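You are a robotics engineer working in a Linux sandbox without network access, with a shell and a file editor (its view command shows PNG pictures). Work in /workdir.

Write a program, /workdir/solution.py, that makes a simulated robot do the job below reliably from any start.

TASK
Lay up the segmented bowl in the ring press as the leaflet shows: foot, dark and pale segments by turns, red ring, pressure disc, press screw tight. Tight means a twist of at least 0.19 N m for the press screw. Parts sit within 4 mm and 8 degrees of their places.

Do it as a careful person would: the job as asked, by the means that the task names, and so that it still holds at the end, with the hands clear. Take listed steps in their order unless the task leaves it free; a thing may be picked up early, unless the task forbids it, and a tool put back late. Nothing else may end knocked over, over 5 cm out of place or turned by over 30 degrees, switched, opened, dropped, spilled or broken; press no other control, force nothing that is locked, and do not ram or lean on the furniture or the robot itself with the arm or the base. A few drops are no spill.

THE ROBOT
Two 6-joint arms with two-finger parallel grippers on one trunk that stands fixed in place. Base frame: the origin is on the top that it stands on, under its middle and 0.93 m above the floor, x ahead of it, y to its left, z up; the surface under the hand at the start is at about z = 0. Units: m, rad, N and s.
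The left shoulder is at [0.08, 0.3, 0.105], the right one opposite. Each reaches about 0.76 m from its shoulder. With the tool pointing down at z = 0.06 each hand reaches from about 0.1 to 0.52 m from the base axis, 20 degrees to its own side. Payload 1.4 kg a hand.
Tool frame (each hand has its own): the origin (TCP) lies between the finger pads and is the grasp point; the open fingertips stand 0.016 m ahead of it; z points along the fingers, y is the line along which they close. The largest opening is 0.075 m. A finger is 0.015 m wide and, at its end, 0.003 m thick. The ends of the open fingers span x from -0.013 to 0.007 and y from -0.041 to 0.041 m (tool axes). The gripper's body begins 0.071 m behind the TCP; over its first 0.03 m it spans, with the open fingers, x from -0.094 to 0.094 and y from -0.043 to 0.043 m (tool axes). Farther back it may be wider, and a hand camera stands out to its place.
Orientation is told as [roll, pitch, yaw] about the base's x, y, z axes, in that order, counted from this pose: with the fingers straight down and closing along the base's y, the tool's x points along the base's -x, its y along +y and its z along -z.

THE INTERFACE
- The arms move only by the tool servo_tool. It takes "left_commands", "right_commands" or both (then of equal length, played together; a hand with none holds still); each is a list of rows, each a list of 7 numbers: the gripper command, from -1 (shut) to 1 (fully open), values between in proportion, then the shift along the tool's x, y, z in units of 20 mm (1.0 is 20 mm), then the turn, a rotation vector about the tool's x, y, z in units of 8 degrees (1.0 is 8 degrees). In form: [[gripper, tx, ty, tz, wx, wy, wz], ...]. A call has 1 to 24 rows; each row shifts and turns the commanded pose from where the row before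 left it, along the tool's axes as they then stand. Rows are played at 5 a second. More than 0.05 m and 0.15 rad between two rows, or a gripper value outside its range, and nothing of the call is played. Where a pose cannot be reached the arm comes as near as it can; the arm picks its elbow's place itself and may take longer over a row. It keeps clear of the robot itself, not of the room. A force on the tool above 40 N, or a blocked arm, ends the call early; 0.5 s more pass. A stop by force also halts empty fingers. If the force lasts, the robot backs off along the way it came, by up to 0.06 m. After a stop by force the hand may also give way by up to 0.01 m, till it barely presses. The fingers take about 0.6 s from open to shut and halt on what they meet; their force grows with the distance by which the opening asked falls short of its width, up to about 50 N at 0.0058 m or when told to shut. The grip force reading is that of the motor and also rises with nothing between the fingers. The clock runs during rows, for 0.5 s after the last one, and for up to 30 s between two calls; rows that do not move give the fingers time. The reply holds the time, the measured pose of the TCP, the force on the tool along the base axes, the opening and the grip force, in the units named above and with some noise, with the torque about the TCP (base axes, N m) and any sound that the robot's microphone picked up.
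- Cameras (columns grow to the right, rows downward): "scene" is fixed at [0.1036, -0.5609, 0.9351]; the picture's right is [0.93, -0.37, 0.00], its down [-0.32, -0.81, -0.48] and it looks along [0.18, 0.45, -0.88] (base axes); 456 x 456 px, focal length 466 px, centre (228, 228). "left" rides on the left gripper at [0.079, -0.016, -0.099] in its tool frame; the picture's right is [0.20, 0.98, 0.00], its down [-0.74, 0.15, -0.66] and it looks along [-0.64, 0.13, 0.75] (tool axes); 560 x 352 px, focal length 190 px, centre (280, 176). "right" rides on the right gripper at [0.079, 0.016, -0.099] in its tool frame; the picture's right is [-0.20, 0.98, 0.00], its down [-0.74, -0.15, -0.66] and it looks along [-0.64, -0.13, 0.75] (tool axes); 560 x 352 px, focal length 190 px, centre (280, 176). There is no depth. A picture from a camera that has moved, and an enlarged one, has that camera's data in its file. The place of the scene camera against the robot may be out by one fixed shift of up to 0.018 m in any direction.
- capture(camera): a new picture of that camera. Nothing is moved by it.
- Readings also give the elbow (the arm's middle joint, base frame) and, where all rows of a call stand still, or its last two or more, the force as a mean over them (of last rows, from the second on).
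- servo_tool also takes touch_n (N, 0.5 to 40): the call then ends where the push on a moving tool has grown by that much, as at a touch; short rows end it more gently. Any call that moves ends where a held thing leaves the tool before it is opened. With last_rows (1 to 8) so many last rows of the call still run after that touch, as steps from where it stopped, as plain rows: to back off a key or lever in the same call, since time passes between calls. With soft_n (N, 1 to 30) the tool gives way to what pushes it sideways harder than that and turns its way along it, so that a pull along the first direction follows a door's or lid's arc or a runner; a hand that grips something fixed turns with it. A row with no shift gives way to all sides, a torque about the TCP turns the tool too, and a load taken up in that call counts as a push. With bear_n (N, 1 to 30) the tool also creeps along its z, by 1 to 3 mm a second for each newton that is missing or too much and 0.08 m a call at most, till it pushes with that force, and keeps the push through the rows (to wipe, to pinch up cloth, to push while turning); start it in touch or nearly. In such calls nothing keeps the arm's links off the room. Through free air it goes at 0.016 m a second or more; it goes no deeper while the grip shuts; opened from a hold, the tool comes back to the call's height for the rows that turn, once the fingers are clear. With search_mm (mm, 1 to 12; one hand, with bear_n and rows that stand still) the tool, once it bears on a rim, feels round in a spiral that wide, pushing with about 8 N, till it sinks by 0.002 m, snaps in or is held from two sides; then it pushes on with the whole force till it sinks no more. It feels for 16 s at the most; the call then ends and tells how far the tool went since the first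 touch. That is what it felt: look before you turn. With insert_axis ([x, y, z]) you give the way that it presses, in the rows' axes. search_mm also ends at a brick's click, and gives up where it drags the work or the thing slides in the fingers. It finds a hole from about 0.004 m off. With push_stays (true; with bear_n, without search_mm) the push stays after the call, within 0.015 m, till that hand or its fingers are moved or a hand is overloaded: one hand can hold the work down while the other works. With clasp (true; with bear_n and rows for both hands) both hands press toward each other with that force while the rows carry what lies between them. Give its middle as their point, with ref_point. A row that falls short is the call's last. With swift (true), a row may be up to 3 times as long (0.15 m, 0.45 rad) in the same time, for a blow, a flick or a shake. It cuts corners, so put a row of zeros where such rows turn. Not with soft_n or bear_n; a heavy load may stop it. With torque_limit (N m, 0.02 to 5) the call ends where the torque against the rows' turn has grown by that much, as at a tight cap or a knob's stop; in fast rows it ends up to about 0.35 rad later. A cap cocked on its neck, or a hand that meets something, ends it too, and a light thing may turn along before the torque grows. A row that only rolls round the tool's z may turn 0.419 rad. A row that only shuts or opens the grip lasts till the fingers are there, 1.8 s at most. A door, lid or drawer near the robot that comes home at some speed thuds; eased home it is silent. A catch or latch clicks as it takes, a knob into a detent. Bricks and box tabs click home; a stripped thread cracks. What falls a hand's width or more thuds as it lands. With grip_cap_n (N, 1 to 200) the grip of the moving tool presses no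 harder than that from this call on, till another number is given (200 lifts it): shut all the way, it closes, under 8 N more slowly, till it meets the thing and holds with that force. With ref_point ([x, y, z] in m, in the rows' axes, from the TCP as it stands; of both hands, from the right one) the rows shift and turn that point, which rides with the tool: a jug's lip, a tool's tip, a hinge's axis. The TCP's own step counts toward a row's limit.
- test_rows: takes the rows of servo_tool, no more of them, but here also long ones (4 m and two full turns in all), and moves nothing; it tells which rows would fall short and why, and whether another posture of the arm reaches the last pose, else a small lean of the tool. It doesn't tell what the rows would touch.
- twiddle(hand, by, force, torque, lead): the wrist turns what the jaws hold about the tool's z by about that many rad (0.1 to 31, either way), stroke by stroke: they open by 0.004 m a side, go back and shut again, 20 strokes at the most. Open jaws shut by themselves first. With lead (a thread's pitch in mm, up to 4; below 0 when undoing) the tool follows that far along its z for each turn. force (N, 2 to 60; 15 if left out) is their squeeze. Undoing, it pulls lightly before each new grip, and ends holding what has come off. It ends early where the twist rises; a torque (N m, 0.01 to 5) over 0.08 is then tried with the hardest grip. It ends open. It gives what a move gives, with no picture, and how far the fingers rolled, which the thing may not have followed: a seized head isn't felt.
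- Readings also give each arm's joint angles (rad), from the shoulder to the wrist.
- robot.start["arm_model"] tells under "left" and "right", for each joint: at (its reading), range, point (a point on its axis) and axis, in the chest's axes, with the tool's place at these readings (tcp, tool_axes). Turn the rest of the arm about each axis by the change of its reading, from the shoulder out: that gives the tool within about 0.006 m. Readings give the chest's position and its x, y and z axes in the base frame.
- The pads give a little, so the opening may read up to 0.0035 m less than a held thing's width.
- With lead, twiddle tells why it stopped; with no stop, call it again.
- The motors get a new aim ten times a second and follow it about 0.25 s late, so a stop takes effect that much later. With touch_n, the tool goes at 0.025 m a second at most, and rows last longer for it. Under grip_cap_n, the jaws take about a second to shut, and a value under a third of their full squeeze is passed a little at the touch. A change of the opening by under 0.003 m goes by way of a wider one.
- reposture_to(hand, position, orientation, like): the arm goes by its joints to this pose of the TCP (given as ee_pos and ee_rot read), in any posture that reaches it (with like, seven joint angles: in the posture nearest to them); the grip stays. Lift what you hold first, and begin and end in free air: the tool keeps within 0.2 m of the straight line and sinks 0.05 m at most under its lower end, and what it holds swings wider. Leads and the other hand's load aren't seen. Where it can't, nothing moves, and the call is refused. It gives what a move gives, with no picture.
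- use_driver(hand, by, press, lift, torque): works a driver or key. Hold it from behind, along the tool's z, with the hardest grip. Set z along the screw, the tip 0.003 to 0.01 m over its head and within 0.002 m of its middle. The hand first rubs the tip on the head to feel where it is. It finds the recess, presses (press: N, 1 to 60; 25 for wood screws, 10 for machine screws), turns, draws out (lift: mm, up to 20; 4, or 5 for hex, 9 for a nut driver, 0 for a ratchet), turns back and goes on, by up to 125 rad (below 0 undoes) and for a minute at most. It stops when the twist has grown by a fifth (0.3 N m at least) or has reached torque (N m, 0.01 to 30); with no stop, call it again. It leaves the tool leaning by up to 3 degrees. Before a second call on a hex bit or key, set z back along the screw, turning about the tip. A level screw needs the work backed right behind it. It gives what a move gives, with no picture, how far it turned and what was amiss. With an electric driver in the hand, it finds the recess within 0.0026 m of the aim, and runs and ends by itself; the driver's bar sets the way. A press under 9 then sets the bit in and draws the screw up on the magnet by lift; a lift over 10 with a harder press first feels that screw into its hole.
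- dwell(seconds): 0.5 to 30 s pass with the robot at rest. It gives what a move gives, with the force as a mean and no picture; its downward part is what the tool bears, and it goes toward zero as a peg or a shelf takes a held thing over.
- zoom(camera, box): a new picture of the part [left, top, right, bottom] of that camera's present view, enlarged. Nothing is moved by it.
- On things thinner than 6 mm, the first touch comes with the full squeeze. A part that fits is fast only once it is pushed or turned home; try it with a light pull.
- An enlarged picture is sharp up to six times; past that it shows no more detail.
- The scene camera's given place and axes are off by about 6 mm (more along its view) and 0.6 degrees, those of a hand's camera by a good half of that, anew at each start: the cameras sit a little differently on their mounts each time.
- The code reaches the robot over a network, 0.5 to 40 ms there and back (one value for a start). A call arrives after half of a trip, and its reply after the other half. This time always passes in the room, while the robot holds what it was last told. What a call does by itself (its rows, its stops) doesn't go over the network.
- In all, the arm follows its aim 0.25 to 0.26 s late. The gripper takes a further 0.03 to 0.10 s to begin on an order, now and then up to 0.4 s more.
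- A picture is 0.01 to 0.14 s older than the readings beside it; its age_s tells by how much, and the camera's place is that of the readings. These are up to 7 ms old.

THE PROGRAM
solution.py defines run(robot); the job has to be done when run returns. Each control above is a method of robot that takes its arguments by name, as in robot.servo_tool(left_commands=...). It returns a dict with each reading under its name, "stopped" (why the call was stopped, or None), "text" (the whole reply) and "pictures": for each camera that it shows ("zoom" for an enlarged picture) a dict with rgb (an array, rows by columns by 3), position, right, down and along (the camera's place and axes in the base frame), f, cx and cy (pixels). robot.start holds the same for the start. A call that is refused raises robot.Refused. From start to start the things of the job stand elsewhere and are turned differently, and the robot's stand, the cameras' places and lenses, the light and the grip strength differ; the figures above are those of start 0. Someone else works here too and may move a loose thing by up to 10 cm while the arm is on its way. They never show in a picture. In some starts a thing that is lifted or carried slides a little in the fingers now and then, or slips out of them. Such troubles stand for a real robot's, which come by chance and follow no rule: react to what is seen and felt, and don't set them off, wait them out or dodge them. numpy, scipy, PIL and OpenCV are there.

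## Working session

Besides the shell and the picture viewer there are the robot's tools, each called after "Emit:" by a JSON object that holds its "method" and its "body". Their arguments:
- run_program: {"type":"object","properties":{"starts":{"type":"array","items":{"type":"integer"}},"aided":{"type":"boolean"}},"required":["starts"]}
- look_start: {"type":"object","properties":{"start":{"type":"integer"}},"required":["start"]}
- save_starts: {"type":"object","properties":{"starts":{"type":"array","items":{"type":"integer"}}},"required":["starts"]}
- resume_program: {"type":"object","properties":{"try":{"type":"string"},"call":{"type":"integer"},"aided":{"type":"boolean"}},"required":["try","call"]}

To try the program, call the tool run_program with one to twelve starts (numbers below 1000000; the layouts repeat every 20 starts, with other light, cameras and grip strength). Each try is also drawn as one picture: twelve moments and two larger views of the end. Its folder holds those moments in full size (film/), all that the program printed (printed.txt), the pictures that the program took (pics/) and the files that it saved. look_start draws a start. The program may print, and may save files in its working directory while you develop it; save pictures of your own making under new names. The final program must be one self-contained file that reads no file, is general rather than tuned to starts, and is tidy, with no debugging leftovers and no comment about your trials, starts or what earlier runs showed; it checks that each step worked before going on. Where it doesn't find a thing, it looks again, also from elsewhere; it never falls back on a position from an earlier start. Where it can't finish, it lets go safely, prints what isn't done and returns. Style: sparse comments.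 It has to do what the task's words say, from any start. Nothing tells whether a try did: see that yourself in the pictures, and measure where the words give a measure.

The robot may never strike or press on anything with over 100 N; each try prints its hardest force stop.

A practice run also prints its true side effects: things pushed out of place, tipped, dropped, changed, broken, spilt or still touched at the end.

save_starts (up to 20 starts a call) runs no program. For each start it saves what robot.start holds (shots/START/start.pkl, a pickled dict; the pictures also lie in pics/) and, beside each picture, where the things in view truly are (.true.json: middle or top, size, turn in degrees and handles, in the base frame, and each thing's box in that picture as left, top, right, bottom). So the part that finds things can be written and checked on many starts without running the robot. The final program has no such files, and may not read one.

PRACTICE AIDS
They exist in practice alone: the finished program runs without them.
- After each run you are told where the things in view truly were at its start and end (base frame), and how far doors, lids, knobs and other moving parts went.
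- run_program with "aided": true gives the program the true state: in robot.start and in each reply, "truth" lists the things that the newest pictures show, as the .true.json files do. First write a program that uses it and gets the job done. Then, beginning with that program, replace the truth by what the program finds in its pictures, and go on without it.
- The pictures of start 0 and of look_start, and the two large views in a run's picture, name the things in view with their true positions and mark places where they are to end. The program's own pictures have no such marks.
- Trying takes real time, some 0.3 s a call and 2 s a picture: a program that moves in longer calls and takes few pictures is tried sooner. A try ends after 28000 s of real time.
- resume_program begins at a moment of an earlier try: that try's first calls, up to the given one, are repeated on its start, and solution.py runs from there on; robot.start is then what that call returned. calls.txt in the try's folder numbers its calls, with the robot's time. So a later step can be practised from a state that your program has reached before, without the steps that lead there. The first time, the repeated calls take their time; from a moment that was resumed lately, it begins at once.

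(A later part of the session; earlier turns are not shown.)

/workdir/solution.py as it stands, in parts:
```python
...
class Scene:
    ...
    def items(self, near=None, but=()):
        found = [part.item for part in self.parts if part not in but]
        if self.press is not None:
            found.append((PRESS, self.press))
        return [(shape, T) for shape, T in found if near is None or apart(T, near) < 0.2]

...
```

View /workdir/runs/043_start331/film.png

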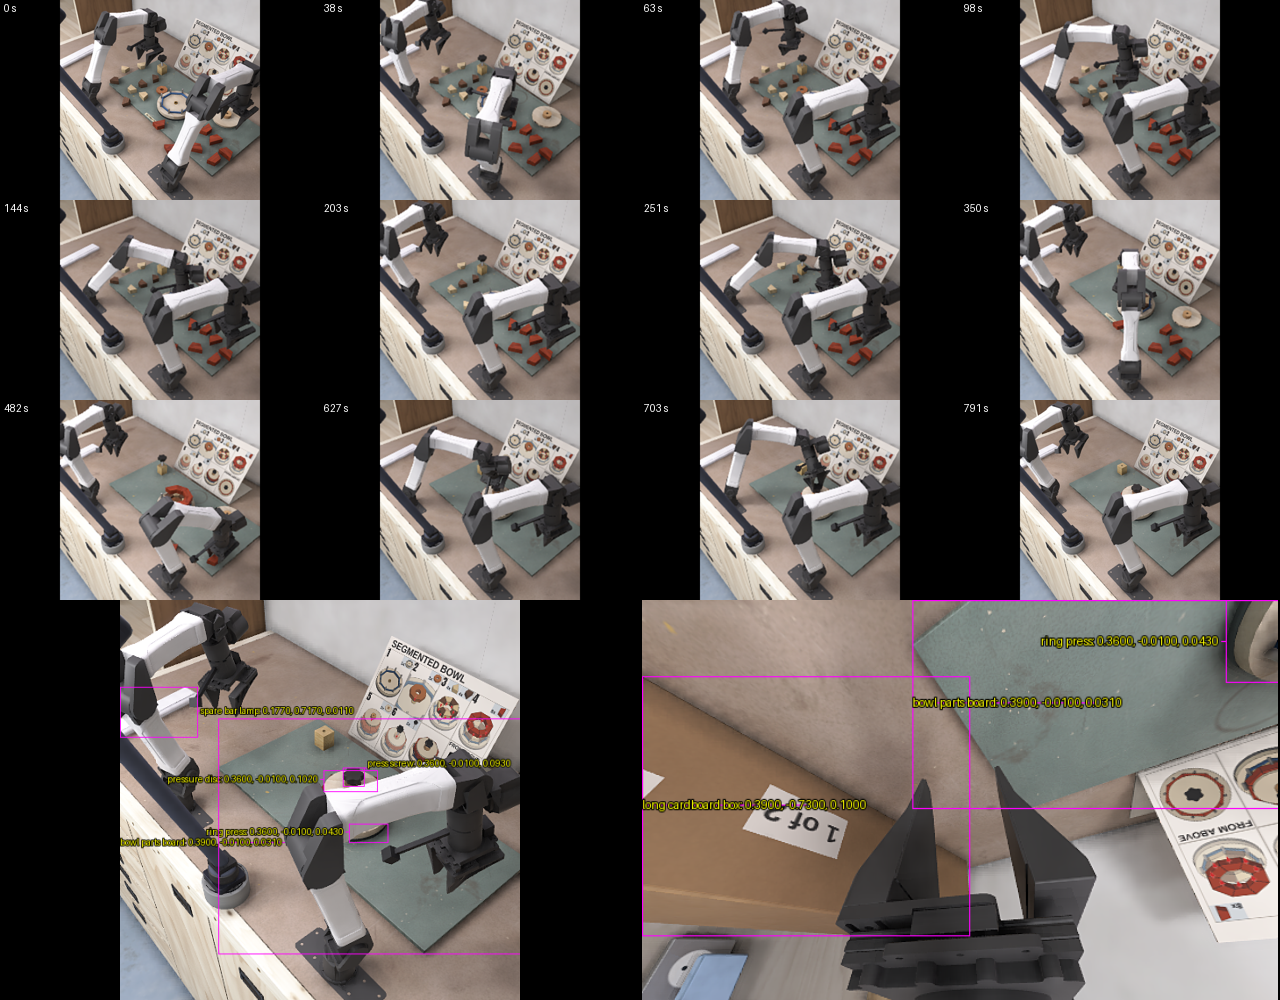

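View /workdir/runs/043_start326/film.png

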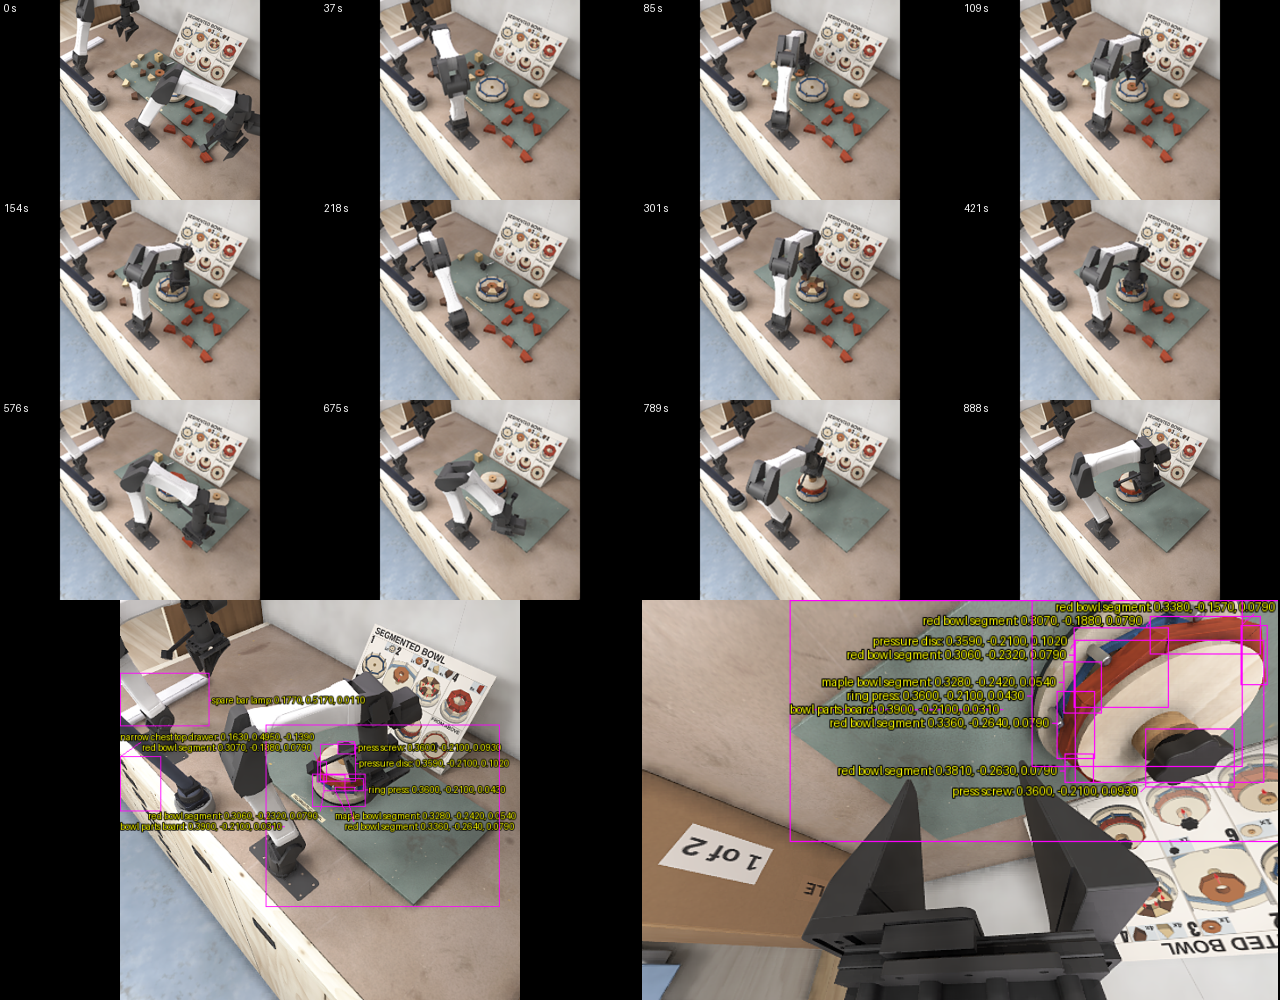

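View /workdir/runs/043_start328/film.png

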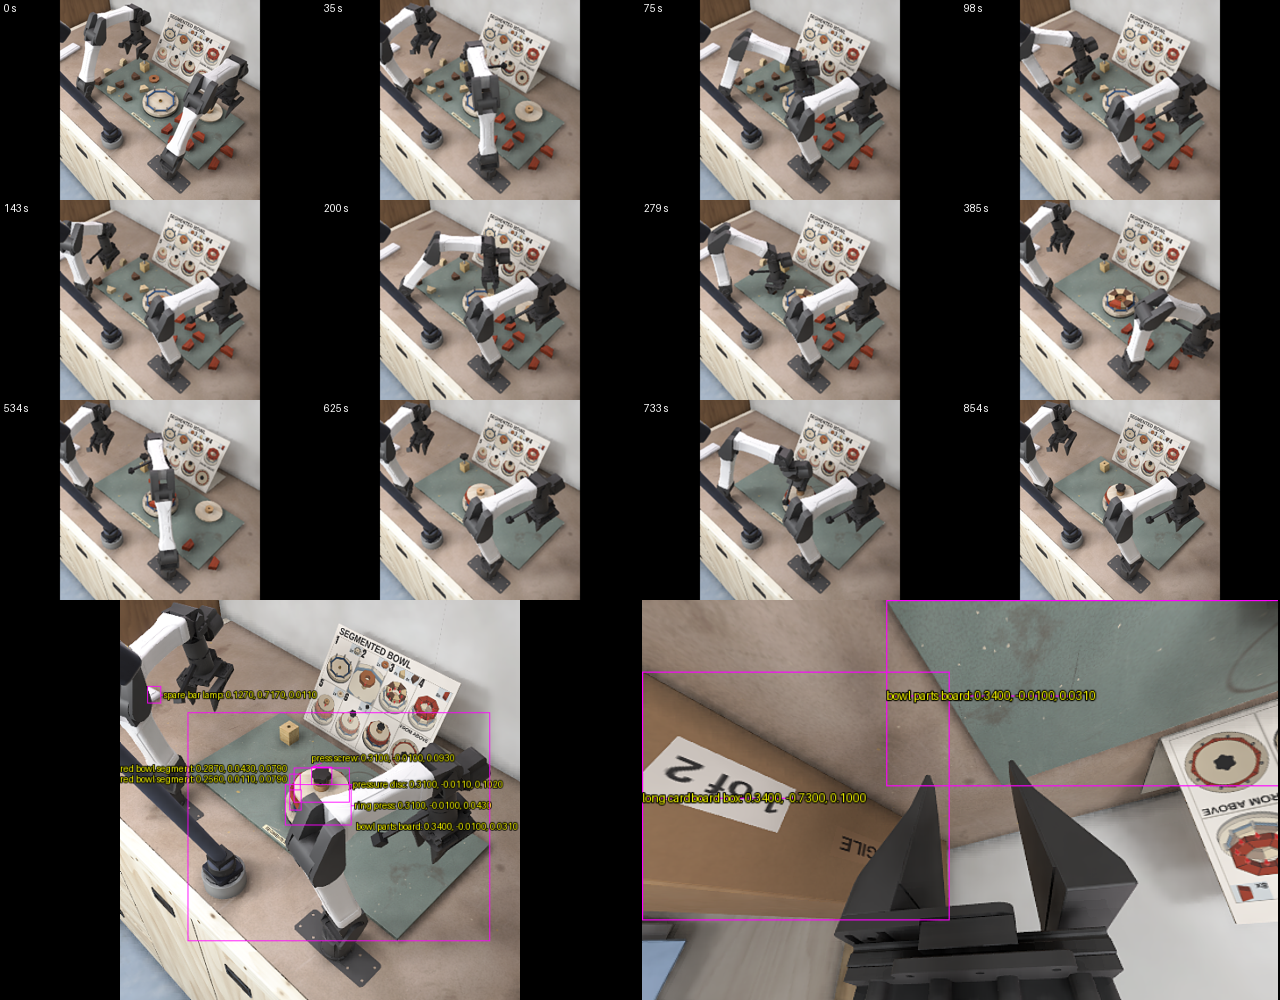

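```bash
cd /workdir && for d in runs/043_start*; do echo "== $d"; cmp $d/solution.py solution.py; cat $d/printed.txt | head -30; done; ls runs/043_start326/film runs/043_start326/pics | head -40; cat t90.py | head -60
```

```text
== runs/043_start321
maple segment at 135 degrees: the part is not where it was
red segment at 157.5 degrees: the hand met something
The bowl is laid up and the press screw is tight.
== runs/043_start322
red segment at 157.5 degrees: the part is not where it was
The bowl is laid up and the press screw is tight.
== runs/043_start323
maple segment at 225 degrees: the part is not where it was
walnut segment at 90 degrees: the part lies otherwise than thought
red segment at 157.5 degrees: the hand met something
press screw: no room for the fingers
The bowl is laid up and the press screw is tight.
== runs/043_start324
red segment at 247.5 degrees: the part lies otherwise than thought
red segment at 112.5 degrees: the part lies otherwise than thought
red segment at 157.5 degrees: the part lies otherwise than thought
red segment at 157.5 degrees: the part lies otherwise than thought
The bowl is laid up and the press screw is tight.
== runs/043_start325
maple segment at 225 degrees: the hand met something
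The bowl is laid up and the press screw is tight.
== runs/043_start326
walnut segment at 180 degrees: the part is not where it was
red segment at 202.5 degrees: the part is not where it was
red segment at 202.5 degrees: the part has slipped out
red segment at 337.5 degrees: the part is not where it was
red segment at 337.5 degrees: the part is not where it was
The bowl is laid up and the press screw is tight.
== runs/043_start327
red segment at 157.5 degrees: the way is blocked
The bowl is laid up and the press screw is tight.
== runs/043_start328
red segment at 292.5 degrees: the part is not where it was
red segment at 337.5 degrees: the part is not where it was
red segment at 22.5 degrees: the part has slipped out
The bowl is laid up and the press screw is tight.
== runs/043_start329
The bowl is laid up and the press screw is tight.
== runs/043_start330
walnut segment at 0 degrees: the hand met something
The bowl is laid up and the press screw is tight.
== runs/043_start331
The bowl is laid up and the press screw is tight.
== runs/043_start332
maple segment at 225 degrees: the part lies otherwise than thought
The bowl is laid up and the press screw is tight.
runs/043_start326/film:
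00_0s.png
01_37s.png
02_85s.png
03_109s.png
04_154s.png
05_218s.png
06_301s.png
07_421s.png
08_576s.png
09_675s.png
10_789s.png
11_888s.png

runs/043_start326/pics:
000_left.json
000_left.png
000_right.json
000_right.png
000_scene.json
000_scene.png
006_left.json
006_left.png
009_left.json
009_left.png
010_zoom.json
010_zoom.png
012_left.json
012_left.png
013_zoom.json
013_zoom.png
015_left.json
015_left.png
016_zoom.json
016_zoom.png
019_left.json
019_left.png
020_zoom.json
020_zoom.png
024_right.json
import numpy as np
# true end poses from the run report: press xy, then (x, y, turn) of the listed segments
D={252:((.36,-.06),[(.359,-.106,180),(.327,-.092,135)],[(.306,-.083,113),(.337,-.114,158),(.413,-.083,-113),(.306,-.039,-112),(.338,-.008,23),(.381,-.115,-157),(.413,-.037,-69),(.382,-.006,-24)]),
290:((.36,-.11),[(.36,-.156,-179),(.328,-.143,135),(.327,-.079,46),(.392,-.078,-45)],[(.383,-.164,-157),(.339,-.164,158),(.306,-.09,68),(.413,-.088,-67),(.307,-.134,113),(.414,-.133,-113),(.379,-.055,-22),(.335,-.057,23)]),
291:((.36,-.01),[],[(.382,-.064,-157),(.305,.012,68),(.336,-.064,158),(.413,.014,-67),(.306,-.032,113),(.415,-.03,-113)]),
292:((.36,-.06),[(.36,-.106,180),(.328,-.093,135),(.328,-.029,45)],[(.307,-.085,112),(.339,-.115,157),(.414,-.083,-113),(.307,-.041,-113),(.337,-.008,22),(.383,-.115,-158)]),
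293:((.36,-.11),[(.36,-.156,180),(.328,-.143,135)],[(.414,-.132,-113),(.337,-.164,158),(.305,-.09,68),(.306,-.134,113),(.336,-.057,22),(.413,-.085,-68),(.38,-.055,-23),(.381,-.165,-157)]),
294:((.36,-.11),[(.328,-.143,135),(.36,-.156,180)],[(.305,-.089,68),(.381,-.165,-158),(.336,-.058,23),(.337,-.164,158),(.413,-.087,-68),(.306,-.133,113),(.415,-.131,-113),(.381,-.057,-23)]),
296:((.36,-.01),[(.314,-.011,90),(.359,.035,0),(.328,.021,46)],[(.413,.012,-68),(.338,-.065,157),(.306,.01,67),(.335,.043,21),(.379,.045,-24),(.307,-.034,112),(.414,-.034,-113)]),
297:((.31,-.11),[(.311,-.156,180),(.342,-.078,-45)],[(.286,-.057,23),(.255,-.091,68),(.33,-.055,-22),(.289,-.165,158),(.332,-.164,-157),(.364,-.132,-112),(.257,-.135,113),(.363,-.085,-69)]),
298:((.36,-.11),[(.314,-.111,90),(.328,-.142,135),(.359,-.156,180),(.359,-.065,1),(.328,-.079,46)],[(.306,-.132,113),(.382,-.165,-157),(.338,-.058,23),(.337,-.164,158),(.415,-.131,-112),(.306,-.089,68)]),
299:((.36,.09),[(.328,.057,134)],[(.307,.067,112),(.338,.035,157),(.307,.111,66),(.414,.068,-114),(.338,.143,21),(.382,.035,-158)]),
300:((.36,-.01),[(.392,.022,-45)],[(.306,.012,68),(.382,-.064,-157),(.336,-.064,158),(.382,.043,-23),(.306,-.032,113),(.414,.013,-68),(.415,-.031,-113)])}
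for s,(c,a,b) in D.items():
    w=[];t=[]
    for L,r,off in((a,.0455,0),(b,.058,22.5)):
        for x,y,yaw in L:
            ang=np.degrees(np.arctan2(y-c[1],x-c[0])); n=round((ang-off)/45)*45+off
            w.append(1000*np.hypot(x-c[0]-r*np.cos(np.radians(n)),y-c[1]-r*np.sin(np.radians(n)))); t.append(abs((yaw-(n-90)+90)%180-90))
    print(s,'worst %.1f mm %.1f deg'%(max(w),max(t)))
```

```bash
cd /workdir && python3 - <<'E'
import numpy as np
D={326:((.36,-.21),[(.328,-.242)],[(.338,-.157),(.307,-.188),(.306,-.232),(.336,-.264),(.381,-.263)]),
   328:((.31,-.01),[],[(.287,.043),(.256,.011)])}
for s,(c,a,b) in D.items():
    w=[]
    for L,r,off in((a,.0455,0),(b,.058,22.5)):
        for x,y in L:
            n=round((np.degrees(np.arctan2(y-c[1],x-c[0]))-off)/45)*45+off
            w.append(1000*np.hypot(x-c[0]-r*np.cos(np.radians(n)),y-c[1]-r*np.sin(np.radians(n))))
    print(s,'worst %.1f mm'%max(w))
E
python3 -m py_compile solution.py && echo compiles
grep -nE "^(import|from) " solution.py
grep -nE "open\(|truth|pickle|imwrite|\.save\(|np\.load|imread|DEBUG|TODO" solution.py || echo "no file access, no aids, no debug leftovers"
```

```text
326 worst 1.9 mm
328 worst 1.3 mm
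compiles
2:import collections
3:import contextlib
4:import functools
5:import itertools
6:import math
8:import cv2
9:import numpy as np
10:from scipy.spatial import ConvexHull
11:from scipy.spatial.transform import Rotation
no file access, no aids, no debug leftovers
```

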